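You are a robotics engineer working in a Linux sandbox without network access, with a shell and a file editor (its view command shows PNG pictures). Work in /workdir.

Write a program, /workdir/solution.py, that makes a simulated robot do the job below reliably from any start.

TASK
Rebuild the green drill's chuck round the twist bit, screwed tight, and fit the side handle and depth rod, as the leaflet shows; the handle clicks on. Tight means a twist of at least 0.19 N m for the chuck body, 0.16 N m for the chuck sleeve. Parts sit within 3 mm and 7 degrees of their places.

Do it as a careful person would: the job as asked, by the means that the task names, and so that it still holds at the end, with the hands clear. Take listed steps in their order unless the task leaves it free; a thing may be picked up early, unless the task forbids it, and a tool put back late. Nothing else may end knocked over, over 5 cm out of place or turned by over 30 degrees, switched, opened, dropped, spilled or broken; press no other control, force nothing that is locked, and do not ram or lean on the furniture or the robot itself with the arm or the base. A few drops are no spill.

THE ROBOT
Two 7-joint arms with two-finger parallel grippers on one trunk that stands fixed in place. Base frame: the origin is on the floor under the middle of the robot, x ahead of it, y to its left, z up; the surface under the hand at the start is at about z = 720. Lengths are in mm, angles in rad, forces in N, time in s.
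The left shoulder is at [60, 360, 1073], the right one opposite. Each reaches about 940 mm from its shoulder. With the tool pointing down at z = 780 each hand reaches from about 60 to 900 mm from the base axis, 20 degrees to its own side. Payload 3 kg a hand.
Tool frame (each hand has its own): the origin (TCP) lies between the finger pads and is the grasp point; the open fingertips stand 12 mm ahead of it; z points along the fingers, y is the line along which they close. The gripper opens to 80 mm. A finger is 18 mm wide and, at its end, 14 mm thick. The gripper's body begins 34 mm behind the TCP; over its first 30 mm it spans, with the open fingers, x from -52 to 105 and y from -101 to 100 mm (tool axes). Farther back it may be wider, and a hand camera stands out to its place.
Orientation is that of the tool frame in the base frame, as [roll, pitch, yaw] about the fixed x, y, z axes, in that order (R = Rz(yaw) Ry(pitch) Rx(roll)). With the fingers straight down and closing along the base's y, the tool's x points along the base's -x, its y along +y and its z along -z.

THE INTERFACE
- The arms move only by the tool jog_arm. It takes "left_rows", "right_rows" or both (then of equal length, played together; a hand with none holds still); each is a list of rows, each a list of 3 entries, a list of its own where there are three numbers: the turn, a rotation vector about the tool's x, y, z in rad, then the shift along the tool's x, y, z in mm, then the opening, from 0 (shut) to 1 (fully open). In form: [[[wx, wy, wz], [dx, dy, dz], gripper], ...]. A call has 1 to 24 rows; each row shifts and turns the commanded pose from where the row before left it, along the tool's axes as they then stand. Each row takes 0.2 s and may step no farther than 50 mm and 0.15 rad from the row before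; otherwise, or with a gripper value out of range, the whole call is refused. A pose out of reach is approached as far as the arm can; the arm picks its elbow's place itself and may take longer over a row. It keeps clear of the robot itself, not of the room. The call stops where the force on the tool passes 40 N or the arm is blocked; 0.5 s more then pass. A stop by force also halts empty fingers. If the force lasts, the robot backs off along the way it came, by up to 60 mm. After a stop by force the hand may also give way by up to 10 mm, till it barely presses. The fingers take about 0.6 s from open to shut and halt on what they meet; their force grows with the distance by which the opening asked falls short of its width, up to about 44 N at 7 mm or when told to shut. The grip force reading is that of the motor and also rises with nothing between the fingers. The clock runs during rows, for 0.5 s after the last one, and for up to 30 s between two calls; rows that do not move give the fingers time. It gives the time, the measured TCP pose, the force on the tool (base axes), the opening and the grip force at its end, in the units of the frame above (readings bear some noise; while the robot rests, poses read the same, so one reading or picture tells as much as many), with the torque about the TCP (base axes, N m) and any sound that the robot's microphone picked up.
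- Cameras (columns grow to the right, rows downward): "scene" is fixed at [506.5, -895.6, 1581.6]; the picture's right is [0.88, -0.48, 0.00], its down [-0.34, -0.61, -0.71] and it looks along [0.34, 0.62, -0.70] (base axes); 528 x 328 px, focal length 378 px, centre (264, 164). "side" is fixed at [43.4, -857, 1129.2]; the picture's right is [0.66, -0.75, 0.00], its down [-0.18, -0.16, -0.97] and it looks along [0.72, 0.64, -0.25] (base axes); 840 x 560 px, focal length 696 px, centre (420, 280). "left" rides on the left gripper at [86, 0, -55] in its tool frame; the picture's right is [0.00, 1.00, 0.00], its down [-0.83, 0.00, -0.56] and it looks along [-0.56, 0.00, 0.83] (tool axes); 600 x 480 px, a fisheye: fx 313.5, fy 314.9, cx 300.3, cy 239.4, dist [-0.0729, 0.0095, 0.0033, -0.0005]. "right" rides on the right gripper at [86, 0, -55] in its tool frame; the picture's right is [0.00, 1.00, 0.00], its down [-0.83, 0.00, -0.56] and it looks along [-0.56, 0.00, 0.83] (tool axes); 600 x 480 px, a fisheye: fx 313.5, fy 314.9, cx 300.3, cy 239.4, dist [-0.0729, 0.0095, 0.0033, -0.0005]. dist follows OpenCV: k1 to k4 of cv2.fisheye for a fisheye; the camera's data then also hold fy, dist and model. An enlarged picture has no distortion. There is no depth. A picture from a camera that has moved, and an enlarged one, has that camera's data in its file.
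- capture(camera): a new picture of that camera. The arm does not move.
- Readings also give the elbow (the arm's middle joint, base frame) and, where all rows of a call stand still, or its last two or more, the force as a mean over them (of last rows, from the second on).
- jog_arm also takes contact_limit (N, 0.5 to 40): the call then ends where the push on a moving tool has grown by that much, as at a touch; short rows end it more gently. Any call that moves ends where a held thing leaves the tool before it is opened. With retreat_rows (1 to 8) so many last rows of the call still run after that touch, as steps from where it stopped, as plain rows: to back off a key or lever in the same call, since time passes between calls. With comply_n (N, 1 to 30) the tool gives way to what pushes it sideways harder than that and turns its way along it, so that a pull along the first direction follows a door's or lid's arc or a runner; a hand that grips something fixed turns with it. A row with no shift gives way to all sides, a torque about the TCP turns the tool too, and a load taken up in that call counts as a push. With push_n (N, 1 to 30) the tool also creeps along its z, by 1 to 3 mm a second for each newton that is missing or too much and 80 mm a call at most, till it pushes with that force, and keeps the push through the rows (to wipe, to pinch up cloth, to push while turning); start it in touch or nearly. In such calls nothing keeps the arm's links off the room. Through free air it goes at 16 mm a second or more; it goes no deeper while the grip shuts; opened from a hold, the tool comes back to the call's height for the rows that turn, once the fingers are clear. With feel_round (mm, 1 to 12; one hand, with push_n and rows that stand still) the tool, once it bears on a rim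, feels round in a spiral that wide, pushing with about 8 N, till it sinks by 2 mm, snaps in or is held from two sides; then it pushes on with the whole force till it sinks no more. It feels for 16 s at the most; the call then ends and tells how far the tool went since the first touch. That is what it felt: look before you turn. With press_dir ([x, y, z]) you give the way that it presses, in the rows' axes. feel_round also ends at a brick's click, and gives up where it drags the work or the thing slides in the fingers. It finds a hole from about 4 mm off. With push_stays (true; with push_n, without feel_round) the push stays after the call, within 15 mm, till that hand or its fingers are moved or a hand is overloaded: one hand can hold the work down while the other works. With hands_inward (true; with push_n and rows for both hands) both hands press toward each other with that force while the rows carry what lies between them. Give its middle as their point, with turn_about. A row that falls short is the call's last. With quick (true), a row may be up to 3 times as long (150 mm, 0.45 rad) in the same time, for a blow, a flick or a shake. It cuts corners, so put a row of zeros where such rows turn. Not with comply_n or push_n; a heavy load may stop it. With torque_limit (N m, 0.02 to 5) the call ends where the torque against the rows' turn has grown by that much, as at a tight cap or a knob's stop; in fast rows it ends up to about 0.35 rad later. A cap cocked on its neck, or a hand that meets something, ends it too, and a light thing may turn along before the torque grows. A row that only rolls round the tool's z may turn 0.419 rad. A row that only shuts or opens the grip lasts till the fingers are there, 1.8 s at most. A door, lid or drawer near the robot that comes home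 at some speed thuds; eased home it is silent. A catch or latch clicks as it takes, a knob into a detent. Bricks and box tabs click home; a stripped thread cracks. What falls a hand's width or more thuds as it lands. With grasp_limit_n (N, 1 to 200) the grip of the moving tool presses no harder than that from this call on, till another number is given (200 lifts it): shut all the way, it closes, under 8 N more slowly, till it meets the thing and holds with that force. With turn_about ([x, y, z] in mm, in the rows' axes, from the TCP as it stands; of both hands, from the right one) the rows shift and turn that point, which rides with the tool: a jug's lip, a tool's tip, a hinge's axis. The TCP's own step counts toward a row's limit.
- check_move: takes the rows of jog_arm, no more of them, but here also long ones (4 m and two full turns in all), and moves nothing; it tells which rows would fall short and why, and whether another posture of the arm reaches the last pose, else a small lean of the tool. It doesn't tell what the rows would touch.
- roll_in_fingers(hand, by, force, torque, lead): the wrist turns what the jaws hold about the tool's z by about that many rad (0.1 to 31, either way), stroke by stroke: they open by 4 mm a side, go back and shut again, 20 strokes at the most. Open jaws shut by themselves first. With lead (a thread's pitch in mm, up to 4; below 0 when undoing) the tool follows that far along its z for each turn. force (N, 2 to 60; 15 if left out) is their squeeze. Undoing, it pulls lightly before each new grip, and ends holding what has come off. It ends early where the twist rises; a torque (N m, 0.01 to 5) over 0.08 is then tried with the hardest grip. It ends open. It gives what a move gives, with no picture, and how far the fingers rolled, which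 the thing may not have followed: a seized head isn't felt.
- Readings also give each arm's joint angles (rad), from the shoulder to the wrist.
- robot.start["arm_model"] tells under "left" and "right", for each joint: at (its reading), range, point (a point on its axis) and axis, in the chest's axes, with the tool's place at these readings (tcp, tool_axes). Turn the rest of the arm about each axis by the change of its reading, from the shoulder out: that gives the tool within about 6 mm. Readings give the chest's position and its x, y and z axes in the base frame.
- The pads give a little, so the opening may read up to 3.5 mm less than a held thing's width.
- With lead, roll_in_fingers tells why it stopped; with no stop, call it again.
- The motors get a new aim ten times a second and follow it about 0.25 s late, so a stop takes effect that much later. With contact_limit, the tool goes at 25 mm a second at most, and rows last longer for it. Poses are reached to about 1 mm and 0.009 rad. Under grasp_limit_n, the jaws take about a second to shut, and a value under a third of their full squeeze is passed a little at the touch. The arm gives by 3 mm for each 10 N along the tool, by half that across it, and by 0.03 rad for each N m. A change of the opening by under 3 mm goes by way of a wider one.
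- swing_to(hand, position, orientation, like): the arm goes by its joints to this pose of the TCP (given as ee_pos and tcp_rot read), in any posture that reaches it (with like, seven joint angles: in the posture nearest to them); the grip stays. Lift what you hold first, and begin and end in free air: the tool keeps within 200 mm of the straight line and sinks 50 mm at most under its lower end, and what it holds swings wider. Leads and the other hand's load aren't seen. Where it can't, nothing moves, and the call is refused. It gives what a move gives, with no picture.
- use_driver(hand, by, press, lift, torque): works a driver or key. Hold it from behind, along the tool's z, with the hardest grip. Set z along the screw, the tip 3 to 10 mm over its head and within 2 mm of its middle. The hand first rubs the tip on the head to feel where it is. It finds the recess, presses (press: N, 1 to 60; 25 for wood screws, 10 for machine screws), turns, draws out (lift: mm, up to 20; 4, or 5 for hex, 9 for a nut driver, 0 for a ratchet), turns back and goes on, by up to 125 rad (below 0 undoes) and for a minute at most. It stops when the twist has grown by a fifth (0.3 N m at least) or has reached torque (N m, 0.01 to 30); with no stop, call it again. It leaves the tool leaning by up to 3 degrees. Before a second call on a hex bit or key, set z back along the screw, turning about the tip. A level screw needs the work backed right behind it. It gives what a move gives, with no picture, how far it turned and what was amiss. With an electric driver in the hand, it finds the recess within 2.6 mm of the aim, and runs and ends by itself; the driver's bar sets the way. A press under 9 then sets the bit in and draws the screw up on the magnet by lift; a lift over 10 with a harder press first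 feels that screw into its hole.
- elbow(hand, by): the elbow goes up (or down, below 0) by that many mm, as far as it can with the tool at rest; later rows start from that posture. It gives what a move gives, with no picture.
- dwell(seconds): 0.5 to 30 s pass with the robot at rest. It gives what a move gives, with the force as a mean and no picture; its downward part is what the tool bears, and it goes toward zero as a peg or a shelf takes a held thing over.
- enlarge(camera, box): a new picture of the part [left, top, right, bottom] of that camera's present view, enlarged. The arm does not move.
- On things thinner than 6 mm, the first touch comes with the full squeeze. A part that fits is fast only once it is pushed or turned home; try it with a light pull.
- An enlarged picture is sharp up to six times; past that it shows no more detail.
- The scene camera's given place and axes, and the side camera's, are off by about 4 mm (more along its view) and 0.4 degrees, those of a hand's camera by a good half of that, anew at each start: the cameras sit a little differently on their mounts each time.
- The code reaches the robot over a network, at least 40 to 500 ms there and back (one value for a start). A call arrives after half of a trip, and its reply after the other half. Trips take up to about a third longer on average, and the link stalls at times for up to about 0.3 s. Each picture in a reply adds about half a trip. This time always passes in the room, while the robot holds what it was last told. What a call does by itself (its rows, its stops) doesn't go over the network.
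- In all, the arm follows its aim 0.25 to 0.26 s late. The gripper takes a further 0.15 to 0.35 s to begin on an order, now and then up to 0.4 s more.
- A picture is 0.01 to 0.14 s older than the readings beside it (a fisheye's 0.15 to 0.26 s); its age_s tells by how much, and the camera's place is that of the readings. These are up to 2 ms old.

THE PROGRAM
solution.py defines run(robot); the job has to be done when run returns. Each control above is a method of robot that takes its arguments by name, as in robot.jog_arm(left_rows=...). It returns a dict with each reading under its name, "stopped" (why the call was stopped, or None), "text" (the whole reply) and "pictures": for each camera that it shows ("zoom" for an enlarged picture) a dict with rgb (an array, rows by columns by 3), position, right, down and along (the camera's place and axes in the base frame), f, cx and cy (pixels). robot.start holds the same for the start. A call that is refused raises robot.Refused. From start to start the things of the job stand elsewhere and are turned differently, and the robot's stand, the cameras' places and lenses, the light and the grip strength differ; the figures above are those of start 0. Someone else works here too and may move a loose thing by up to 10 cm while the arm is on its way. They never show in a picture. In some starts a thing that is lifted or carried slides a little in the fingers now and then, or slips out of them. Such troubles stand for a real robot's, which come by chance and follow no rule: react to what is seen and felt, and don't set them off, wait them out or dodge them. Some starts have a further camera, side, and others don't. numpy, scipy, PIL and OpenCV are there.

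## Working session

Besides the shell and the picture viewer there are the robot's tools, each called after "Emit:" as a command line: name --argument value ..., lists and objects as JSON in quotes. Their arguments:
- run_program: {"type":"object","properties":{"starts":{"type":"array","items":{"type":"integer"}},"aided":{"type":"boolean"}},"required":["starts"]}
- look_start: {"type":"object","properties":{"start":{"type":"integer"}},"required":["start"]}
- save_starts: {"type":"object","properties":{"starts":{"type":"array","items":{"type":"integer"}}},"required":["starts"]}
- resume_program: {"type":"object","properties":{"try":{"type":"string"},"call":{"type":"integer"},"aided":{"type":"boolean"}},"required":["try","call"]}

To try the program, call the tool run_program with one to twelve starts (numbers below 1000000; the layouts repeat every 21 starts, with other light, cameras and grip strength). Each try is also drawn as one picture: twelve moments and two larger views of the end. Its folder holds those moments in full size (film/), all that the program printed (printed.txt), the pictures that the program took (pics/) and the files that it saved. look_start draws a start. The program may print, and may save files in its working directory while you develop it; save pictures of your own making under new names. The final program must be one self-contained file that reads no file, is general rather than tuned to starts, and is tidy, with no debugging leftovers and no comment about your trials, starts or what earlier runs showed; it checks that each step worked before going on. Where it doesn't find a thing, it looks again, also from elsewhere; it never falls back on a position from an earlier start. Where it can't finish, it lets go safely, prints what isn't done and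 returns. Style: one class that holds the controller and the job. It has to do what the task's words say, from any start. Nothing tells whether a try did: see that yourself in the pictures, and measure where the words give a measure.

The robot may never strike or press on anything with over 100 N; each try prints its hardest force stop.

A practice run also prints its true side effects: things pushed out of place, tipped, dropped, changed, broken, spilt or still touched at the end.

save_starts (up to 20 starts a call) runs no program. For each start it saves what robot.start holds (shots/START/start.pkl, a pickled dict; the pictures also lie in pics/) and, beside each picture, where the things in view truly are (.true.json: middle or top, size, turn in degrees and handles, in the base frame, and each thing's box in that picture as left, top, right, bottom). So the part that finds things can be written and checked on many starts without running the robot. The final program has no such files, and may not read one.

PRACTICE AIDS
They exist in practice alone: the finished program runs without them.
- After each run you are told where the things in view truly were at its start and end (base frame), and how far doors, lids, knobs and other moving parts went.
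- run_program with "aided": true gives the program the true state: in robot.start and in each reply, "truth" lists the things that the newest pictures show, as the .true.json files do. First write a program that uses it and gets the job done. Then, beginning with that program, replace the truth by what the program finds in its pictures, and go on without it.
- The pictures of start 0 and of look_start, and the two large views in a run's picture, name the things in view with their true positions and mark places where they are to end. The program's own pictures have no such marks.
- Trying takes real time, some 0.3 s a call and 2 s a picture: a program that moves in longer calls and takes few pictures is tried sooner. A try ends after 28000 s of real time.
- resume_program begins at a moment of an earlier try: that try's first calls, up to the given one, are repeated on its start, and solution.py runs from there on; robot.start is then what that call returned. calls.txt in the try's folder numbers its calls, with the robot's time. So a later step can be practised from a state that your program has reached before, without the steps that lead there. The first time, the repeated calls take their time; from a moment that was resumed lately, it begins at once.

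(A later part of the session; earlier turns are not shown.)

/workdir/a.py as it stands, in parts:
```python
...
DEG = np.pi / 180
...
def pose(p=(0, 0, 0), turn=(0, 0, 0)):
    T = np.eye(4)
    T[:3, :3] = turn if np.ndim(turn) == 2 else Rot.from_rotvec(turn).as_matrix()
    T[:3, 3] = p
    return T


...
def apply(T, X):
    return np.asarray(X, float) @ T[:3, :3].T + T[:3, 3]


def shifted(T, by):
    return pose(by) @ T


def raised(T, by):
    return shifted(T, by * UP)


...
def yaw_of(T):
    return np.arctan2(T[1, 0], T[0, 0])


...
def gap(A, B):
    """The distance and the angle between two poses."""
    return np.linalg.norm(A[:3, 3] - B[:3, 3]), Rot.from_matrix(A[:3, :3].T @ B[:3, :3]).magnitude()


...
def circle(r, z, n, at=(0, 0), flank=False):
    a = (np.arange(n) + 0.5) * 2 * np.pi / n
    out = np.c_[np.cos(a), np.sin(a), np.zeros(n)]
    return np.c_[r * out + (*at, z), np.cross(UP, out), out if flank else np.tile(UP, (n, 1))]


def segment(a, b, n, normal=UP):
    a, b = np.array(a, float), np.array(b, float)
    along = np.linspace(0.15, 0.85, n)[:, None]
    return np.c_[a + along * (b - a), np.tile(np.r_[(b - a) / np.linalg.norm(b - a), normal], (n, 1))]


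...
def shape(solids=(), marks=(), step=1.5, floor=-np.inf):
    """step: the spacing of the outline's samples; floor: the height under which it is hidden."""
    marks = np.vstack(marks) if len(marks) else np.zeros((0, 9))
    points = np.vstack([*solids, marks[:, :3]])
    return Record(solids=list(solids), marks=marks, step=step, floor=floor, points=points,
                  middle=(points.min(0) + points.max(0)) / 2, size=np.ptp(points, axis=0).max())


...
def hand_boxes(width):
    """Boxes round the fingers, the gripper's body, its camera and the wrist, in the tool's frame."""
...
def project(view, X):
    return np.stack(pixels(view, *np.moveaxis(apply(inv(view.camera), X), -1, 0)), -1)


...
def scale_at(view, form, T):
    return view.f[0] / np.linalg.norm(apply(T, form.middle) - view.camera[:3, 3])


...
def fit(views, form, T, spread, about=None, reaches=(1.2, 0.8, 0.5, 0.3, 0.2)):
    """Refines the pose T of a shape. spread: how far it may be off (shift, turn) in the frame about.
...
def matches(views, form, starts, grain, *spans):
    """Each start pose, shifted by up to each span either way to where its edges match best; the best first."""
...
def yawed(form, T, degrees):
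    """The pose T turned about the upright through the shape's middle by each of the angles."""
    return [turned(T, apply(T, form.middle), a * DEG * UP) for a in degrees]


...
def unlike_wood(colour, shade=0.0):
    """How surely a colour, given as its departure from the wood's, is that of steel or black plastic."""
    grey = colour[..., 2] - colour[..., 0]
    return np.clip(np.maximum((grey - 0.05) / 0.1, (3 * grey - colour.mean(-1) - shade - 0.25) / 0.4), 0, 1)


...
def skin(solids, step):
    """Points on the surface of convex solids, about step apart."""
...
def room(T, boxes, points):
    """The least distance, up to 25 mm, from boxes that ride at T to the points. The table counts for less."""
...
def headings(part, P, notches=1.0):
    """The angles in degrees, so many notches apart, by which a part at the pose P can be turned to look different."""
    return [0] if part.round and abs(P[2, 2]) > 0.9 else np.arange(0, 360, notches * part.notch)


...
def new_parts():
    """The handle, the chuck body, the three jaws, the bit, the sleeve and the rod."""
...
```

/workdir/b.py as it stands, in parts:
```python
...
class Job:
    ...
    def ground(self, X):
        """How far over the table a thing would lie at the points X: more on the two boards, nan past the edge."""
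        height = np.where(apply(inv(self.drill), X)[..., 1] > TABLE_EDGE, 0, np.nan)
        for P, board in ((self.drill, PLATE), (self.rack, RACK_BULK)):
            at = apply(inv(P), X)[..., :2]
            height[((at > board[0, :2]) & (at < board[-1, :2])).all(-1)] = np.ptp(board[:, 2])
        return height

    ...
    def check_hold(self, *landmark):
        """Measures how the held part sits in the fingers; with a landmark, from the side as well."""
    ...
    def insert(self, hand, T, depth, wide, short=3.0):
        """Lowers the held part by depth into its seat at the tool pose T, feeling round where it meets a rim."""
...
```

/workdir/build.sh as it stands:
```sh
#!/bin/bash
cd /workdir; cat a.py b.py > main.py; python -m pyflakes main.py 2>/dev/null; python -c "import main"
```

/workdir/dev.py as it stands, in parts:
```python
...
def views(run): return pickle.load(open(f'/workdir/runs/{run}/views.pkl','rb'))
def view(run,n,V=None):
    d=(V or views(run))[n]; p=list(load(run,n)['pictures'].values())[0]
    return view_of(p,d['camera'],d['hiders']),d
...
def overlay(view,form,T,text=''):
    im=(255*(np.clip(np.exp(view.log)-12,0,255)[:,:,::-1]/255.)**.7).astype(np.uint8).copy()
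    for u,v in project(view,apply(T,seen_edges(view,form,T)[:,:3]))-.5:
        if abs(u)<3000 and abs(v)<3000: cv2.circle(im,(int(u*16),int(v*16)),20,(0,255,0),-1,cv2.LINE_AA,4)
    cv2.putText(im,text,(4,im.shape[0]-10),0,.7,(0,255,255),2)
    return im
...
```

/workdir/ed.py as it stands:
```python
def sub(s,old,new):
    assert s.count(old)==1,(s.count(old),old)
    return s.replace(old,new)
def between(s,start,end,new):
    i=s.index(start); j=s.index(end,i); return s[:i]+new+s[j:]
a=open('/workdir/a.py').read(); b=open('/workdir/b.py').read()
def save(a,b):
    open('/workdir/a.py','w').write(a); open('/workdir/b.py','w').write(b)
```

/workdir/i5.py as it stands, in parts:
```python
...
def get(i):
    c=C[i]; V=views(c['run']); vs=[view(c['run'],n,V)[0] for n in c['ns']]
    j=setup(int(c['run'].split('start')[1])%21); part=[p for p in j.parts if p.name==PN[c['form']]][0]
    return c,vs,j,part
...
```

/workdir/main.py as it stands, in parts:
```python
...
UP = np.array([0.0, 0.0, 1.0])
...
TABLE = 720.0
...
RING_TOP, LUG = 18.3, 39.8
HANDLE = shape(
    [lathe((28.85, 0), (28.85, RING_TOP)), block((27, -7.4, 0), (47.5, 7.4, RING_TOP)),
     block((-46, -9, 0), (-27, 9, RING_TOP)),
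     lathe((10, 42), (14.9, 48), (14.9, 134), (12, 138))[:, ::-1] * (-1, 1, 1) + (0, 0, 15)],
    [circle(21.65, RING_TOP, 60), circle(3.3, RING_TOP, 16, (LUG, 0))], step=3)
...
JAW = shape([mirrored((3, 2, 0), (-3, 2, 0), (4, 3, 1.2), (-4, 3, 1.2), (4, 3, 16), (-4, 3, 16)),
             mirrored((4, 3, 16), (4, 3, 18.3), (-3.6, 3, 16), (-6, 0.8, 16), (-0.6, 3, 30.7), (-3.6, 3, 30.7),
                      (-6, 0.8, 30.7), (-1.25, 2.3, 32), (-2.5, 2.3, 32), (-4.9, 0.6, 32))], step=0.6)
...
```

```bash
cd /workdir && cat > tmp/e.py <<'EOF'
import sys; sys.path.insert(0,'/workdir')
from ed import *
a=between(a,"    for P in found[:6]:","    P, share = max(fits, key",'''    for P in found[:60]:
        if len(fits) < 7 and all(gap(P, other)[1] > 0.6 * part.notch * DEG for other, _ in fits):
            seen, share = fit(views, form, P, (2, 2, 0.3, 0, 0, 0.15))
            fits.append((raised(seen, (P - seen)[2, 3]), share))
''')
save(a,b)
EOF
python tmp/e.py && ./build.sh && (timeout 570 python i5.py 2 3 6 7 9 10 11 12 13 14 15 29 30 > tmp/a.txt &  timeout 570 python i5.py 44 48 51 53 65 66 68 69 95 96 97 110 111 112 113; wait; cat tmp/a.txt); python -c "
import cv2,numpy as np
cv2.imwrite('tmp/s.png',np.vstack([np.hstack([cv2.imread(f'tmp/o{i}.png') for i in r]) for r in ((48,51),(97,7),(11,68))]))"
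```

```text
44 start1 BIT TRUE 0.78 odd0.89 [656.9 220.4 722.9] yaw5 axis [-1.   -0.08  0.  ] ([656.0, 220.0, 723.0], 96.0, 90) 4.2s
48 start1 BIT none 0.66 odd0.45 [ 858.6 -161.9  722.9] yaw90 axis [-0. -1.  0.] False 3.6s
51 start1 BIT none 0.61 odd0.64 [803.3 319.9 722.9] yaw-180 axis [1. 0. 0.] False 3.3s
53 start2 JAW TRUE 0.78 odd0.72 [653.1  21.9 736. ] yaw-180 axis [0. 0. 1.] ([653.0, 22.0, 736.0], -180.0, 0) 4.7s
65 start2 JAW TRUE 0.73 odd0.95 [611.6  57.6 723. ] yaw50 axis [-0.76  0.65  0.  ] ([612.0, 57.0, 723.0], 51.0, 90) 4.3s
66 start2 JAW TRUE 0.74 odd0.92 [638.5   9.9 723. ] yaw-41 axis [-0.66 -0.75  0.  ] ([638.0, 10.0, 723.0], -42.0, 90) 4.6s
68 start2 BIT TRUE 0.63 odd0.66 [ 677.2 -179.9  722.9] yaw109 axis [ 0.33 -0.95  0.  ] ([677.0, -179.0, 723.0], 24.0, 90) 3.6s
69 start2 BIT TRUE 0.78 odd0.84 [638.  157.1 722.9] yaw145 axis [ 0.82 -0.58  0.  ] ([638.0, 157.0, 723.0], 56.0, 90) 3.6s
95 start7 JAW TRUE 0.66 odd0.80 [655.5  -2.9 736. ] yaw178 axis [0. 0. 1.] ([655.0, -3.0, 736.0], 178.0, 0) 4.6s
96 start7 JAW TRUE 0.70 odd0.78 [678. -40. 736.] yaw-106 axis [0. 0. 1.] ([678.0, -40.0, 736.0], -105.0, 0) 4.9s
97 start7 JAW TRUE 0.67 odd0.86 [617.4 -15.7 725. ] yaw152 axis [-0.88  0.47  0.  ] ([618.0, -16.0, 725.0], 150.0, 83) 4.9s
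110 start13 JAW TRUE 0.64 odd0.74 [650.   72.6 736. ] yaw3 axis [0. 0. 1.] ([650.0, 72.0, 736.0], -1.0, 0) 4.8s
111 start13 JAW TRUE 0.74 odd0.87 [ 684.2 -108.5  723. ] yaw-10 axis [-0.18 -0.98  0.  ] ([684.0, -109.0, 723.0], -10.0, 90) 3.8s
112 start13 JAW TRUE 0.69 odd0.96 [630.3 114.7 723. ] yaw-118 axis [-0.89  0.46  0.  ] ([630.0, 115.0, 723.0], -118.0, 90) 4.7s
113 start13 JAW TRUE 0.79 odd0.67 [649.1  69.5 736. ] yaw92 axis [0. 0. 1.] ([649.0, 70.0, 736.0], 94.0, 0) 5.2s
2 start0 JAW TRUE 0.69 odd0.68 [646.4  -8.8 736. ] yaw1 axis [0. 0. 1.] ([646.0, -8.0, 736.0], 13.0, 0) 5.1s
3 start0 JAW TRUE 0.60 odd0.83 [ 652.  -113.9  736. ] yaw90 axis [0. 0. 1.] ([652.0, -114.0, 736.0], 69.0, 0) 4.8s
6 start0 JAW TRUE 0.73 odd0.76 [ 652.3 -114.5  736. ] yaw59 axis [0. 0. 1.] ([652.0, -114.0, 736.0], 69.0, 0) 4.6s
7 start0 JAW TRUE 0.63 odd0.85 [ 652.3 -114.   736. ] yaw85 axis [0. 0. 1.] ([652.0, -114.0, 736.0], 69.0, 0) 3.7s
9 start0 JAW TRUE 0.69 odd0.85 [ 652.3 -114.2  736. ] yaw85 axis [0. 0. 1.] ([652.0, -114.0, 736.0], 69.0, 0) 4.6s
10 start0 JAW TRUE 0.71 odd0.75 [ 652.1 -114.4  736. ] yaw68 axis [0. 0. 1.] ([652.0, -114.0, 736.0], 69.0, 0) 4.7s
11 start0 JAW TRUE 0.58 odd0.92 [630.   86.2 725. ] yaw180 axis [ 0.99 -0.01  0.13] ([629.0, 86.0, 725.0], -1.0, 83) 4.9s
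12 start0 JAW TRUE 0.71 odd0.93 [630.5  86.6 725. ] yaw-1 axis [-0.99  0.01  0.13] ([630.0, 87.0, 725.0], -1.0, 83) 4.8s
13 start0 JAW TRUE 0.66 odd0.91 [647.4  16.1 725. ] yaw2 axis [-0.99 -0.03  0.13] ([648.0, 16.0, 725.0], 1.0, 83) 4.8s
14 start0 JAW TRUE 0.80 odd0.90 [635.9  30.9 725. ] yaw-61 axis [-0.48  0.87  0.13] ([636.0, 30.0, 725.0], -63.0, 83) 4.8s
15 start0 JAW TRUE 0.86 odd0.87 [639.8 -76.7 725. ] yaw-113 axis [-0.39 -0.92  0.  ] ([640.0, -76.0, 725.0], 67.0, 90) 4.9s
29 start1 JAW TRUE 0.73 odd0.84 [642.2 245.5 723. ] yaw-175 axis [-0.09  1.    0.  ] ([642.0, 244.0, 723.0], -173.0, 90) 4.7s
30 start1 JAW TRUE 0.68 odd0.81 [642.  245.5 723. ] yaw-174 axis [-0.11  0.99  0.  ] ([642.0, 244.0, 723.0], -173.0, 90) 4.9s
```

View /workdir/tmp/s.png

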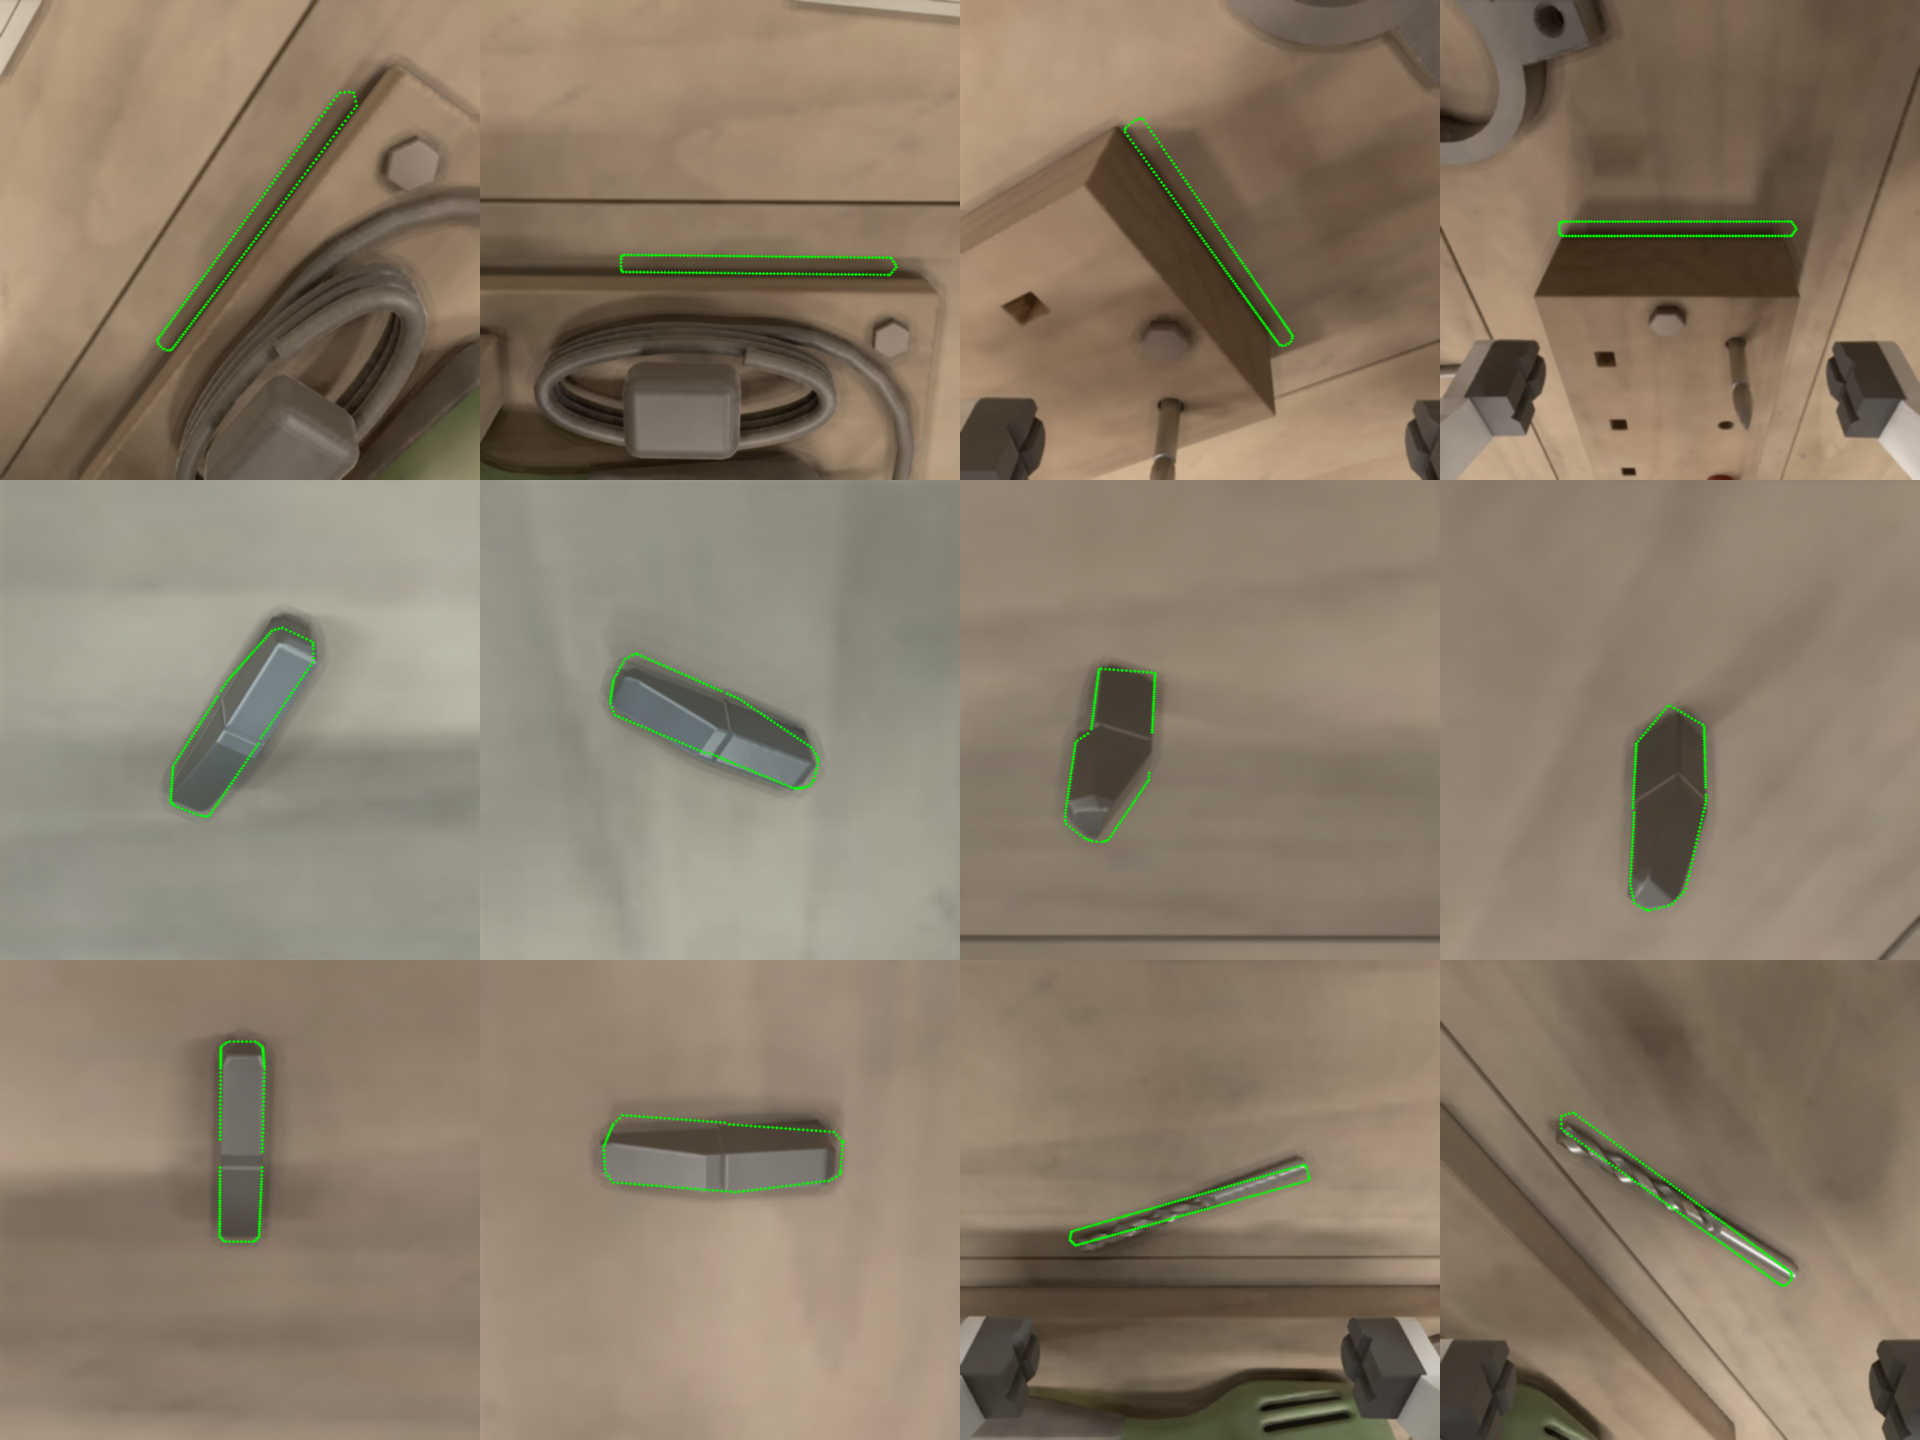

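```bash
cd /workdir && cat > i6.py <<'EOF'
from i5 import *
def creases(solid, step):
    hull, found = ConvexHull(solid), []
    for i, k in np.ndindex(hull.neighbors.shape):
        other = hull.neighbors[i, k]
        a, b = solid[np.delete(hull.simplices[i], k)]
        n, m = hull.equations[[i, other], :3]
        if i < other and n @ m < 0.98 and np.linalg.norm(a - b) > 2.5:
            found.append(segment(a, b, int(np.linalg.norm(a - b) / step), n + m))
    return np.vstack(found)
J2=shape(JAW.solids,[creases(s,0.9) for s in JAW.solids],step=0.6)
def inout(views,form,P):
    out=[]
    for v in views:
        m=np.zeros(v.log.shape[:2],np.uint8)
        for s in form.solids: cv2.fillConvexPoly(m,cv2.convexHull(project(v,apply(P,s)).astype(np.int32)),1)
        d=cv2.distanceTransform(1-m,cv2.DIST_L2,3)/scale_at(v,form,P)
        odd=unlike_wood(v.log-np.median(v.log[::8,::8],(0,1)))
        out.append(odd[d==0].mean()-odd[(d>0)&(d<2.5)].mean() if m.any() else 0)
    return np.mean(out)
if __name__=='__main__':
  for i in map(int,sys.argv[1:]):
    c,vs,j,part=get(i); t=c['t']; place=c['aim'].copy(); place[2]=TABLE+np.nan_to_num(j.ground(place))
    form=J2 if part.form is JAW else part.form; fits=[]
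    for notches, grain, span in ((1, 2, 16), (1 / 3, 0.6, 2.4)):
        starts = [P for rest in part.rests for P in yawed(form, shifted(rest, place - TABLE * UP), headings(part, rest, notches))]
        found = matches(vs, form, starts, grain, (span, 0, 0), (0, span, 0))
        place = np.r_[apply(found[0], form.middle)[:2], place[2]]
    print(i,c['form'],t and (t['centre'],t['yaw'],t['tilt']))
    for P in found[:60]:
        if len(fits) < 5 and all(gap(P, other)[1] > 0.6 * part.notch * DEG for other, _ in fits):
            seen, share = fit(vs, form, P, (2, 2, 0.3, 0, 0, 0.15))
            fits.append((raised(seen, (P - seen)[2, 3]), share))
            print('    ',f'{share:.2f} io{inout(vs,form,seen):.2f}',apply(seen,form.middle).round(1),'yaw%.0f<%.0f'%(np.degrees(yaw_of(seen)),np.degrees(yaw_of(P))),'up',seen[2,:3].round(1),'ax',seen[:2,2])
    cv2.imwrite(f'tmp/o{i}.png',np.hstack([cv2.resize(overlay(v,form,fits[0][0]),(480,480)) for v in vs]))
EOF
(python i6.py 2 3 7 9 11 12 13 14 > tmp/a.txt &  python i6.py 29 97 110 112 68 69 48 51; wait; cat tmp/a.txt)
```

```text
29 JAW ([642.0, 244.0, 723.0], -173.0, 90)
     0.78 io0.75 [641.9 243.9 722.9] yaw-172<-174 up [0. 1. 0.] ax [-0.13  0.99]
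     0.47 io0.70 [642.  243.9 723. ] yaw173<174 up [ 0. -1.  0.] ax [-0.12 -0.99]
     0.51 io0.66 [641.5 244.1 722.7] yaw-1<-2 up [ 0. -1.  0.] ax [0.02 1.  ]
     0.45 io0.66 [641.7 243.9 722.7] yaw2<2 up [0. 1. 0.] ax [ 0.04 -1.  ]
     0.47 io0.58 [640.7 243.8 724.7] yaw97<96 up [-1.  0.  0.] ax [-0.11  0.99]
97 JAW ([618.0, -16.0, 725.0], 150.0, 83)
     0.77 io0.84 [617.5 -15.5 724.4] yaw150<148 up [1.  0.  0.1] ax [ 0.86 -0.49]
     0.68 io0.79 [618.4 -14.8 723.1] yaw65<66 up [0. 1. 0.] ax [ 0.91 -0.42]
     0.53 io0.75 [617.9 -15.6 723.5] yaw60<62 up [ 0. -1.  0.] ax [-0.87  0.5 ]
     0.59 io0.77 [617.2 -15.7 724.4] yaw-29<-28 up [1.  0.  0.1] ax [-0.86  0.48]
     0.58 io0.77 [618.6 -14.5 723.3] yaw-122<-122 up [ 0. -1.  0.] ax [ 0.85 -0.53]
110 JAW ([650.0, 72.0, 736.0], -1.0, 0)
     0.66 io0.81 [650.   72.5 736.2] yaw2<0 up [0. 0. 1.] ax [0. 0.]
     0.54 io0.76 [650.   71.8 735.9] yaw-12<-16 up [0. 0. 1.] ax [0. 0.]
     0.57 io0.54 [651.8  72.3 736.5] yaw179<-176 up [0. 0. 1.] ax [0. 0.]
     0.56 io0.72 [649.3  73.1 736.5] yaw15<24 up [0. 0. 1.] ax [0. 0.]
     0.42 io0.69 [649.7  73.4 735.9] yaw29<32 up [0. 0. 1.] ax [0. 0.]
112 JAW ([630.0, 115.0, 723.0], -118.0, 90)
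     0.67 io0.77 [630.5 114.6 723.2] yaw-117<-118 up [0. 1. 0.] ax [-0.89  0.46]
     0.52 io0.62 [630.3 113.4 723. ] yaw54<54 up [ 0. -1.  0.] ax [-0.81  0.58]
     0.46 io0.66 [630.2 113.4 722.8] yaw60<58 up [0. 1. 0.] ax [ 0.86 -0.5 ]
     0.43 io0.70 [631.  114.3 722.8] yaw-128<-130 up [ 0. -1.  0.] ax [ 0.78 -0.62]
     0.45 io0.58 [630.  114.5 724.6] yaw149<148 up [1.  0.  0.1] ax [ 0.85 -0.52]
68 BIT ([677.0, -179.0, 723.0], 24.0, 90)
     0.54 io0.43 [ 676.5 -181.9  722.8] yaw114<114 up [1. 0. 0.] ax [ 0.4  -0.92]
     0.51 io0.43 [ 675.2 -179.   722.8] yaw-66<-66 up [1. 0. 0.] ax [-0.4   0.92]
     0.60 io0.30 [ 677.3 -179.5  722.9] yaw118<118 up [1. 0. 0.] ax [ 0.47 -0.88]
     0.57 io0.28 [ 676.9 -181.3  722.9] yaw-62<-62 up [1. 0. 0.] ax [-0.47  0.88]
     0.63 io0.39 [ 677.2 -179.9  722.9] yaw109<108 up [1. 0. 0.] ax [ 0.33 -0.95]
69 BIT ([638.0, 157.0, 723.0], 56.0, 90)
     0.76 io0.54 [636.5 158.1 722.6] yaw-35<-36 up [1. 0. 0.] ax [-0.82  0.58]
     0.74 io0.54 [638.6 156.6 722.6] yaw145<144 up [1. 0. 0.] ax [ 0.82 -0.58]
     0.58 io0.40 [636.8 157.1 722.7] yaw-30<-30 up [1. 0. 0.] ax [-0.86  0.5 ]
     0.61 io0.36 [635.8 157.1 722.8] yaw149<150 up [1. 0. 0.] ax [ 0.85 -0.52]
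     0.58 io0.27 [637.  158.3 722.8] yaw-40<-40 up [1. 0. 0.] ax [-0.77  0.64]
48 BIT ([656.0, 220.0, 723.0], 96.0, 90)
     0.42 io0.49 [ 857.7 -164.7  722.9] yaw90<90 up [1. 0. 0.] ax [ 0.01 -1.  ]
     0.43 io0.50 [ 857.6 -162.3  723. ] yaw-90<-90 up [1. 0. 0.] ax [-0.01  1.  ]
     0.36 io0.13 [ 855.5 -164.   722.9] yaw84<84 up [1. 0. 0.] ax [-0.1  -0.99]
     0.38 io0.13 [ 855.8 -166.9  722.9] yaw-96<-96 up [1. 0. 0.] ax [0.1  0.99]
     0.39 io0.15 [ 855.9 -162.5  722.9] yaw96<96 up [1. 0. 0.] ax [ 0.1 -1. ]
51 BIT ([656.0, 220.0, 723.0], 96.0, 90)
     0.53 io0.22 [803.4 320.3 722.7] yaw-1<-0 up [1. 0. 0.] ax [-1.    0.01]
     0.52 io0.22 [803.2 320.3 722.8] yaw179<180 up [1. 0. 0.] ax [ 1.   -0.01]
     0.32 io0.45 [801.5 318.2 722.9] yaw4<4 up [1. 0. 0.] ax [-1.   -0.06]
     0.34 io0.42 [802.5 318.9 722.9] yaw-176<-176 up [1. 0. 0.] ax [1.   0.06]
     0.34 io0.23 [801.6 318.5 722.9] yaw-173<-172 up [1. 0. 0.] ax [0.99 0.13]
2 JAW ([646.0, -8.0, 736.0], 13.0, 0)
     0.59 io0.85 [646.4  -8.7 736. ] yaw2<8 up [0. 0. 1.] ax [0. 0.]
     0.56 io0.74 [645.9  -7.8 736.3] yaw22<24 up [0. 0. 1.] ax [0. 0.]
     0.41 io0.59 [648.3  -8.6 736.1] yaw-178<-176 up [0. 0. 1.] ax [0. 0.]
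     0.49 io0.78 [646.5  -9.2 736.1] yaw-9<-16 up [0. 0. 1.] ax [0. 0.]
     0.53 io0.70 [645.9  -8.9 736.4] yaw40<40 up [0. 0. 1.] ax [0. 0.]
3 JAW ([652.0, -114.0, 736.0], 69.0, 0)
     0.56 io0.88 [ 652.5 -114.5  735.7] yaw69<64 up [0. 0. 1.] ax [0. 0.]
     0.50 io0.84 [ 652.1 -113.9  735.8] yaw92<88 up [0. 0. 1.] ax [0. 0.]
     0.48 io0.85 [ 652.1 -114.5  736.1] yaw51<48 up [0. 0. 1.] ax [0. 0.]
     0.40 io0.71 [ 651.1 -114.6  736.2] yaw117<112 up [0. 0. 1.] ax [0. 0.]
     0.37 io0.60 [ 651.8 -112.8  735.8] yaw-113<-112 up [0. 0. 1.] ax [0. 0.]
7 JAW ([652.0, -114.0, 736.0], 69.0, 0)
     0.53 io0.87 [ 652.8 -114.6  735.3] yaw68<72 up [0. 0. 1.] ax [0. 0.]
     0.52 io0.86 [ 652.3 -114.   735.8] yaw85<88 up [0. 0. 1.] ax [0. 0.]
     0.53 io0.82 [ 652.3 -114.6  735.6] yaw46<48 up [0. 0. 1.] ax [0. 0.]
     0.41 io0.71 [ 652.1 -115.   735.8] yaw123<120 up [0. 0. 1.] ax [0. 0.]
     0.37 io0.63 [ 651.8 -112.7  735.7] yaw-21<-24 up [0. 0. 1.] ax [0. 0.]
9 JAW ([652.0, -114.0, 736.0], 69.0, 0)
     0.50 io0.87 [ 652.6 -114.7  735.5] yaw69<64 up [0. 0. 1.] ax [0. 0.]
     0.55 io0.86 [ 652.3 -114.2  735.7] yaw86<88 up [0. 0. 1.] ax [0. 0.]
     0.51 io0.81 [ 652.2 -114.7  736. ] yaw44<48 up [0. 0. 1.] ax [0. 0.]
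     0.37 io0.66 [ 651.9 -113.1  735.9] yaw-32<-32 up [0. 0. 1.] ax [0. 0.]
     0.32 io0.71 [ 651.9 -115.2  735.7] yaw117<120 up [0. 0. 1.] ax [0. 0.]
11 JAW ([629.0, 86.0, 725.0], -1.0, 83)
     0.70 io0.77 [629.3  86.3 725.4] yaw-1<-4 up [1.  0.  0.1] ax [-0.99  0.02]
     0.59 io0.74 [630.1  86.3 725.3] yaw179<180 up [1.  0.  0.1] ax [ 0.99 -0.02]
     0.48 io0.74 [629.4  86.2 725.8] yaw-0<0 up [-1.  0.  0.] ax [ 1. -0.]
     0.52 io0.75 [628.9  86.3 725.8] yaw180<176 up [-1.  0.  0.] ax [-1.    0.01]
     0.45 io0.73 [630.2  85.5 723.2] yaw-85<-86 up [0. 1. 0.] ax [-1.   -0.08]
12 JAW ([630.0, 87.0, 725.0], -1.0, 83)
     0.52 io0.72 [630.6  86.1 724.6] yaw-4<-4 up [1.  0.  0.1] ax [-0.99  0.07]
     0.61 io0.76 [630.9  86.7 724.5] yaw179<180 up [1.  0.  0.1] ax [ 0.99 -0.02]
     0.48 io0.78 [631.6  86.6 723.4] yaw-85<-86 up [0. 1. 0.] ax [-1.   -0.08]
     0.57 io0.74 [631.2  86.7 725.4] yaw-1<0 up [-1.  0.  0.] ax [ 1.   -0.02]
     0.60 io0.70 [631.7  86.7 725.5] yaw179<176 up [-1.  0.  0.] ax [-1.    0.02]
13 JAW ([648.0, 16.0, 725.0], 1.0, 83)
     0.68 io0.82 [647.7  16.2 724.7] yaw2<4 up [1.  0.  0.1] ax [-0.99 -0.03]
     0.56 io0.73 [647.2  16.2 724.6] yaw-179<180 up [1.  0.  0.1] ax [0.99 0.02]
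     0.46 io0.75 [647.8  16.2 725.1] yaw1<0 up [-1.  0.  0.] ax [1.   0.02]
     0.38 io0.73 [647.8  15.7 725.1] yaw-176<-176 up [-1.  0.  0.] ax [-1.   -0.06]
     0.42 io0.79 [648.2  15.9 723.5] yaw-80<-78 up [0. 1. 0.] ax [-0.98 -0.17]
14 JAW ([636.0, 30.0, 725.0], -63.0, 83)
     0.74 io0.82 [636.3  30.5 724.8] yaw-62<-60 up [1.  0.  0.1] ax [-0.47  0.87]
     0.55 io0.76 [637.1  29.3 724.6] yaw117<116 up [1.  0.  0.1] ax [ 0.44 -0.89]
     0.55 io0.72 [636.9  29.5 723.1] yaw23<22 up [ 0. -1.  0.] ax [-0.39  0.92]
     0.55 io0.78 [635.9  30.8 725.3] yaw119<120 up [-1.  0.  0.] ax [-0.49  0.87]
     0.50 io0.76 [636.3  30.5 725.6] yaw-63<-64 up [-1.  0.  0.] ax [ 0.45 -0.89]
```

```bash
cd /workdir && cat > i7.py <<'EOF'
from i6 import *
class Fake(Job):
    def __init__(s): pass
    def tool(s,h): return s.T
    def zoom(s,*a): return s.vs
res=[]
fit0=main.fit; last=[]
def fit1(*a,**k):
    r=fit0(*a,**k); last.append(r[1]); return r
main.fit=fit1
for run in sys.argv[1:]:
    V=views(run)
    for n,d in V.items():
        if 'check_hold' in d['stack'] and d['part']=='chuck jaw':
            v=view(run,n,V)[0]; out=''
            t=min([t for t in d['truth'] if 'jaw' in t['name']],key=lambda t:np.linalg.norm(d['T'][:3,3]-t['centre'])); H=[]
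            for form in (JAW,J2):
                j=Fake(); j.T=d['T']; j.vs=[v]; j.held=Record(hand='right',hold=d['hold'],part=Record(form=form,skin=skin(form.solids,4))); last.clear()
                j.check_hold(); P=d['T']@j.held.hold; H.append(P)
                out+=f" | {np.round(last,2)} err{(apply(P,form.middle)-t['centre']).round(1)} tilt{np.degrees(np.arccos(min(1,P[2,2]))):.1f}"
            print(run[4:],n,out,t['tilt'],'diff %.2f'%gap(*H)[0],flush=True)
EOF
(python i7.py 019_start{0,13} 016_start{3,6} > tmp/a.txt &  python i7.py 019_start{1,2,7} 016_start{8,9}; wait; cat tmp/a.txt) 2>&1 | cut -c1-170
```

```text
start1 141  | [0.88] err[-0.1 -1.8 -1. ] tilt2.9 | [0.8] err[-0.1 -1.5 -0.5] tilt1.0 0 diff 0.89
start1 212  | [0.9] err[ 0.6 -1.9 -1.6] tilt1.5 | [0.89] err[ 0.4 -1.2 -1.6] tilt3.4 2 diff 0.33
start1 228  | [0.89] err[ 0.  -0.2 -0.5] tilt2.1 | [0.86] err[-0.  -0.2 -0.5] tilt2.2 1 diff 0.08
start2 100  | [0.97] err[ 0.9 -0.1 -0.8] tilt0.7 | [0.74 0.75] err[ 0.8 -0.1 -1. ] tilt0.3 0 diff 0.36
start2 113  | [1.] err[ 1.2  0.4 -1.2] tilt0.6 | [0.8] err[ 1.1  0.4 -1.2] tilt0.5 1 diff 0.09
start2 154  | [0.94] err[ 0.5 -0.2 -1.5] tilt1.7 | [0.88] err[ 0.4 -0.3 -1.3] tilt1.6 1 diff 0.21
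start2 259  | [0.95] err[ 0.8  0.9 -0.5] tilt1.2 | [0.78] err[ 0.3  0.7 -0.3] tilt1.8 2 diff 0.33
start7 208  | [0.96] err[ 0.2 -1.2 -0.6] tilt1.1 | [0.77] err[ 0.3 -0.9 -0.5] tilt1.6 1 diff 0.18
start7 229  | [0.76] err[-1.5 -0.4  0.4] tilt5.5 | [0.8] err[ 0.1 -0.4 -0.7] tilt4.8 4 diff 1.57
start7 244  | [0.92] err[ 0.7 -0.6 -0.6] tilt1.3 | [0.78] err[ 0.7 -0.5 -0.6] tilt1.3 0 diff 0.04
start7 263  | [0.91] err[ 0.2 -1.9 -1.8] tilt2.0 | [0.86] err[-0.1 -1.6 -2.1] tilt3.6 2 diff 0.73
start7 298  | [0.86] err[-0.9 -0.2 -0.5] tilt2.7 | [0.82] err[-0.8 -0.1 -0.4] tilt1.4 1 diff 0.21
start8 153  | [1.] err[ 0.5 -0.  -0.9] tilt0.4 | [0.82] err[ 0.5 -0.  -0.8] tilt0.4 0 diff 0.07
start8 168  | [0.96] err[-0.1  0.6 -1.2] tilt0.2 | [0.75 0.77] err[-0.2  0.6 -1.2] tilt0.2 0 diff 0.06
start8 189  | [0.97] err[ 0.  -0.8 -0.2] tilt2.1 | [0.85] err[ 0.  -1.1 -0.6] tilt3.6 2 diff 0.87
start8 204  | [0.89] err[ 0.3  0.4 -0.6] tilt1.6 | [0.87] err[ 0.2  0.4 -0.6] tilt1.8 0 diff 0.04
start8 224  | [0.99] err[-0.2 -1.5 -1.3] tilt2.0 | [0.82] err[-0.3 -1.2 -1.6] tilt3.9 2 diff 0.54
start8 241  | [0.83] err[ 0.1 -0.6 -0.8] tilt1.5 | [0.86] err[-0.1 -0.3 -1. ] tilt0.7 0 diff 0.18
start9 131  | [1.] err[ 0.8 -0.1 -0.6] tilt3.6 | [0.83] err[ 0.6 -0.2 -0.5] tilt4.3 3 diff 0.16
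start0 135  | [1.] err[-0.1  0.7 -0.9] tilt0.7 | [0.81] err[-0.1  0.6 -1. ] tilt0.8 0 diff 0.11
start0 148  | [1.] err[ 0.4  0.4 -1.5] tilt0.4 | [0.81] err[ 0.4  0.4 -1.5] tilt0.3 0 diff 0.09
start0 169  | [0.95] err[ 1.  -0.2 -1. ] tilt1.4 | [0.78] err[ 0.8 -0.2 -0.9] tilt1.7 1 diff 0.17
start0 257  | [0.99] err[ 1.   0.4 -0.9] tilt2.0 | [0.77] err[ 0.6  0.4 -0.6] tilt2.5 2 diff 0.34
start0 272  | [1.] err[-0.3  0.8 -0.8] tilt0.8 | [0.81] err[-0.3  0.9 -0.9] tilt0.9 0 diff 0.15
start0 366  | [0.95] err[ 0.4 -1.4 -0.8] tilt0.7 | [0.7  0.45 0.45] err[-0.2 -0.4 -0.9] tilt1.3 1 diff 0.89
start0 381  | [0.9] err[ 0.7 -0.5 -1. ] tilt2.2 | [0.88] err[ 0.5 -0.5 -1. ] tilt2.6 0 diff 0.09
start0 401  | [0.95] err[ 0.9  0.5 -1.1] tilt2.6 | [0.75 0.74 0.74] err[ 0.2  0.1 -1.1] tilt3.2 3 diff 0.93
start0 418  | [1.] err[ 0.6 -0.8 -1.2] tilt0.1 | [0.8] err[ 0.7 -0.9 -1.3] tilt0.3 0 diff 0.09
start0 445  | [0.95] err[1.1 0.1 0. ] tilt0.7 | [0.68 0.89] err[ 1.3  0.2 -0. ] tilt2.4 2 diff 0.69
start0 459  | [0.94] err[ 1.1  0.5 -0.5] tilt2.2 | [0.85] err[ 1.3  0.5 -0.5] tilt1.7 0 diff 0.08
start0 485  | [0.45 0.67 0.62] err[-1.3 -2.3  2.7] tilt86.2 | [0.53 0.8 ] err[ 0.1 -0.8  2.4] tilt86.8 90 diff 1.96
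start0 505  | [0.92] err[ 1.3  0.5 -0.8] tilt0.5 | [0.66 0.57 0.5 ] err[ 1.3  0.4 -0.8] tilt2.5 2 diff 0.83
start0 520  | [1.] err[ 1.1  0.9 -1.5] tilt0.7 | [0.79] err[ 1.1  0.9 -1.6] tilt0.9 0 diff 0.09
start13 101  | [0.92] err[ 0.1 -0.4 -0.4] tilt0.7 | [0.76] err[ 0.2 -0.3 -0.4] tilt0.9 0 diff 0.08
start13 124  | [0.91] err[ 0.7 -1.4 -1.4] tilt2.0 | [0.76] err[ 0.5 -0.4 -1.3] tilt3.7 2 diff 0.21
start13 139  | [0.9] err[ 1.  -0.7 -0.9] tilt2.2 | [0.82] err[ 1.1 -0.7 -0.9] tilt1.9 0 diff 0.02
start13 180  | [0.92] err[ 1.5 -0.7 -0.2] tilt0.6 | [0.82] err[ 1.8 -0.7 -0.3] tilt5.0 1 diff 1.70
start13 212  | [0.96] err[-0.   0.6 -1.1] tilt0.4 | [0.76] err[-0.   0.6 -1.1] tilt0.4 0 diff 0.07
start3 130  | [1.] err[ 0.3  0.4 -1.2] tilt0.5 | [0.79] err[ 0.   0.4 -1. ] tilt0.9 0 diff 0.26
start3 148  | [1.] err[-0.3  1.  -0.8] tilt0.6 | [0.81] err[-0.3  1.  -0.7] tilt0.4 1 diff 0.11
start6 196  | [1.] err[ 1.3  0.3 -0.9] tilt0.2 | [0.77] err[ 1.3  0.2 -0.9] tilt0.5 0 diff 0.05
start6 214  | [0.87] err[ 0.8  0.1 -1.5] tilt0.8 | [0.79] err[ 0.9  0.1 -1.6] tilt0.8 0 diff 0.11
```

```bash
cd /workdir && cat > i8.py <<'EOF'
from i5 import *
def down(E): return E*(1,1,1,1,1,1,1,1,-1)
H2=shape(HANDLE.solids,[HANDLE.marks,down(circle(21.65,0,60)),down(circle(3.3,0,16,(LUG,0)))],step=3)
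def rest(roll,pitch):
    T=pose(turn=Rot.from_euler('xy',[roll,pitch],degrees=True).as_matrix())
    return shifted(T,(*-apply(T,H2.middle)[:2],TABLE-apply(T,H2.points)[:,2].min()))
for i,yaw in ((88,61),(70,-84),(87,-87),(93,61)):
    c,vs,j,part=get(i); t=c['t']; place=np.r_[np.array(t['centre'][:2])+(5,-6),0]; t0=time.process_time()
    rests=[rest(r,p) for r,p in [(0,0),(166,0),(194,0),(0,-10),(0,-20),(0,10),(0,20),(15,0),(-15,0)]]
    starts=[P for R in rests for P in yawed(H2,shifted(R,place),yaw+np.arange(-15,16,5))]
    found=matches(vs,H2,starts,3,(18,0,0),(0,18,0)); print(i,t['centre'],t['yaw'],t['tilt'],time.process_time()-t0)
    for k,P in enumerate(found[:3]):
        S,sh=fit(vs,H2,P,(4,4,4,.15,.15,.1),reaches=(5,4,3,2,1.2,.8,.5,.4))
        print('   ',Rot.from_matrix(P[:3,:3]).as_euler('xyz',degrees=True).round(),'->',Rot.from_matrix(S[:3,:3]).as_euler('xyz',degrees=True).round(1),apply(S,H2.middle),f'{sh:.2f}','low',apply(S,H2.points)[:,2].min().round(1))
        if k==0: cv2.imwrite(f'tmp/o{i}.png',np.hstack([cv2.resize(overlay(v,H2,S),(480,480)) for v in vs]))
cv2.imwrite('tmp/s.png',np.vstack([cv2.imread(f'tmp/o{i}.png') for i in (88,70)]))
print('self collision')
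for p in new_parts()[:3]+new_parts()[5:]:
    for k,g in enumerate(p.grips):
        B=hand_boxes(g.width); B=np.delete(B,[0,3],0); r=room(raised(g.pose,2000),B,skin(p.form.solids,2)+2000*UP)
        if r<3: print(p.name,k,g.pose[:3,3].round(),g.pose[:3,2],g.pose[:3,0],g.final,r.round(1))
EOF
python i8.py
```

```text
88 [649.0, 141.0, 734.0] 61.0 165 2.7525493070000002
    [-166.    0.   61.] -> [-165.5   -0.8   61.1] [649.37 140.61 732.87] 0.86 low 716.8
    [15.  0. 56.] -> [13.9  2.  54.2] [647.25 142.1  746.17] 0.67 low 723.1
    [-166.    0.   66.] -> [-165.9   -0.1   63.8] [651.16 139.47 733.3 ] 0.62 low 718.2
70 [652.0, -76.0, 753.0] -92.0 17 2.325482718999999
    [ -0. -10. -89.] -> [ -2.1 -11.  -90.8] [653.72 -77.37 751.28] 0.57 low 719.8
    [  0. -10. -94.] -> [ 10.9 -12.1 -92.3] [652.13 -75.27 752.39] 0.96 low 719.2
    [166.   0. -94.] -> [169.5   2.4 -93.4] [659.53 -81.7  734.57] 0.42 low 719.8
87 [703.0, 183.0, 735.0] -87.0 0 2.6128923460000006
    [  0.   0. -87.] -> [ -0.3  -0.1 -87.1] [702.96 183.39 734.33] 0.83 low 719.3
    [  0.   0. -82.] -> [ -0.2   1.4 -85.4] [701.45 183.33 735.83] 0.80 low 718.5
    [  0.   0. -92.] -> [  4.5  -0.6 -92. ] [699.72 178.94 734.03] 0.42 low 717.3
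93 [649.0, 141.0, 734.0] 61.0 165 2.7313510900000004
    [-166.    0.   61.] -> [-165.5   -0.1   60.8] [648.9  140.39 733.51] 0.85 low 718.3
    [166.   0.  61.] -> [171.8   0.1  60.8] [648.88 140.09 733.04] 0.61 low 718.1
    [15.  0. 56.] -> [13.2  0.4 55.4] [647.58 141.27 744.57] 0.59 low 723.1
self collision
side handle 4 [-2.  0. 16.] [ 0.42  0.   -0.91] [-0.91  0.   -0.42] True 0.0
side handle 11 [-59.   0.  19.] [-0.71  0.   -0.71] [-0.71  0.    0.71] False 0.0
side handle 15 [-64.   0.  19.] [ 0.57  0.   -0.82] [-0.82  0.   -0.57] False 2.9
side handle 16 [-65.   0.  19.] [ 0.71 -0.   -0.71] [ 0.71 -0.    0.71] False 0.0
side handle 20 [-60.  -0.  19.] [-0.57  0.   -0.82] [ 0.82 -0.   -0.57] False 0.0
side handle 21 [-115.    0.   19.] [-0.71  0.   -0.71] [-0.71  0.    0.71] False 0.0
side handle 26 [-116.   -0.   19.] [-0.5   0.   -0.87] [ 0.87 -0.   -0.5 ] False 0.0
depth rod 6 [  3.  -0. 107.] [-0.89 -0.    0.45] [-0.45  0.   -0.89] False 1.7
depth rod 7 [  3.  -0. 102.] [-0.66 -0.    0.75] [ 0.75 -0.    0.66] False 0.0
```

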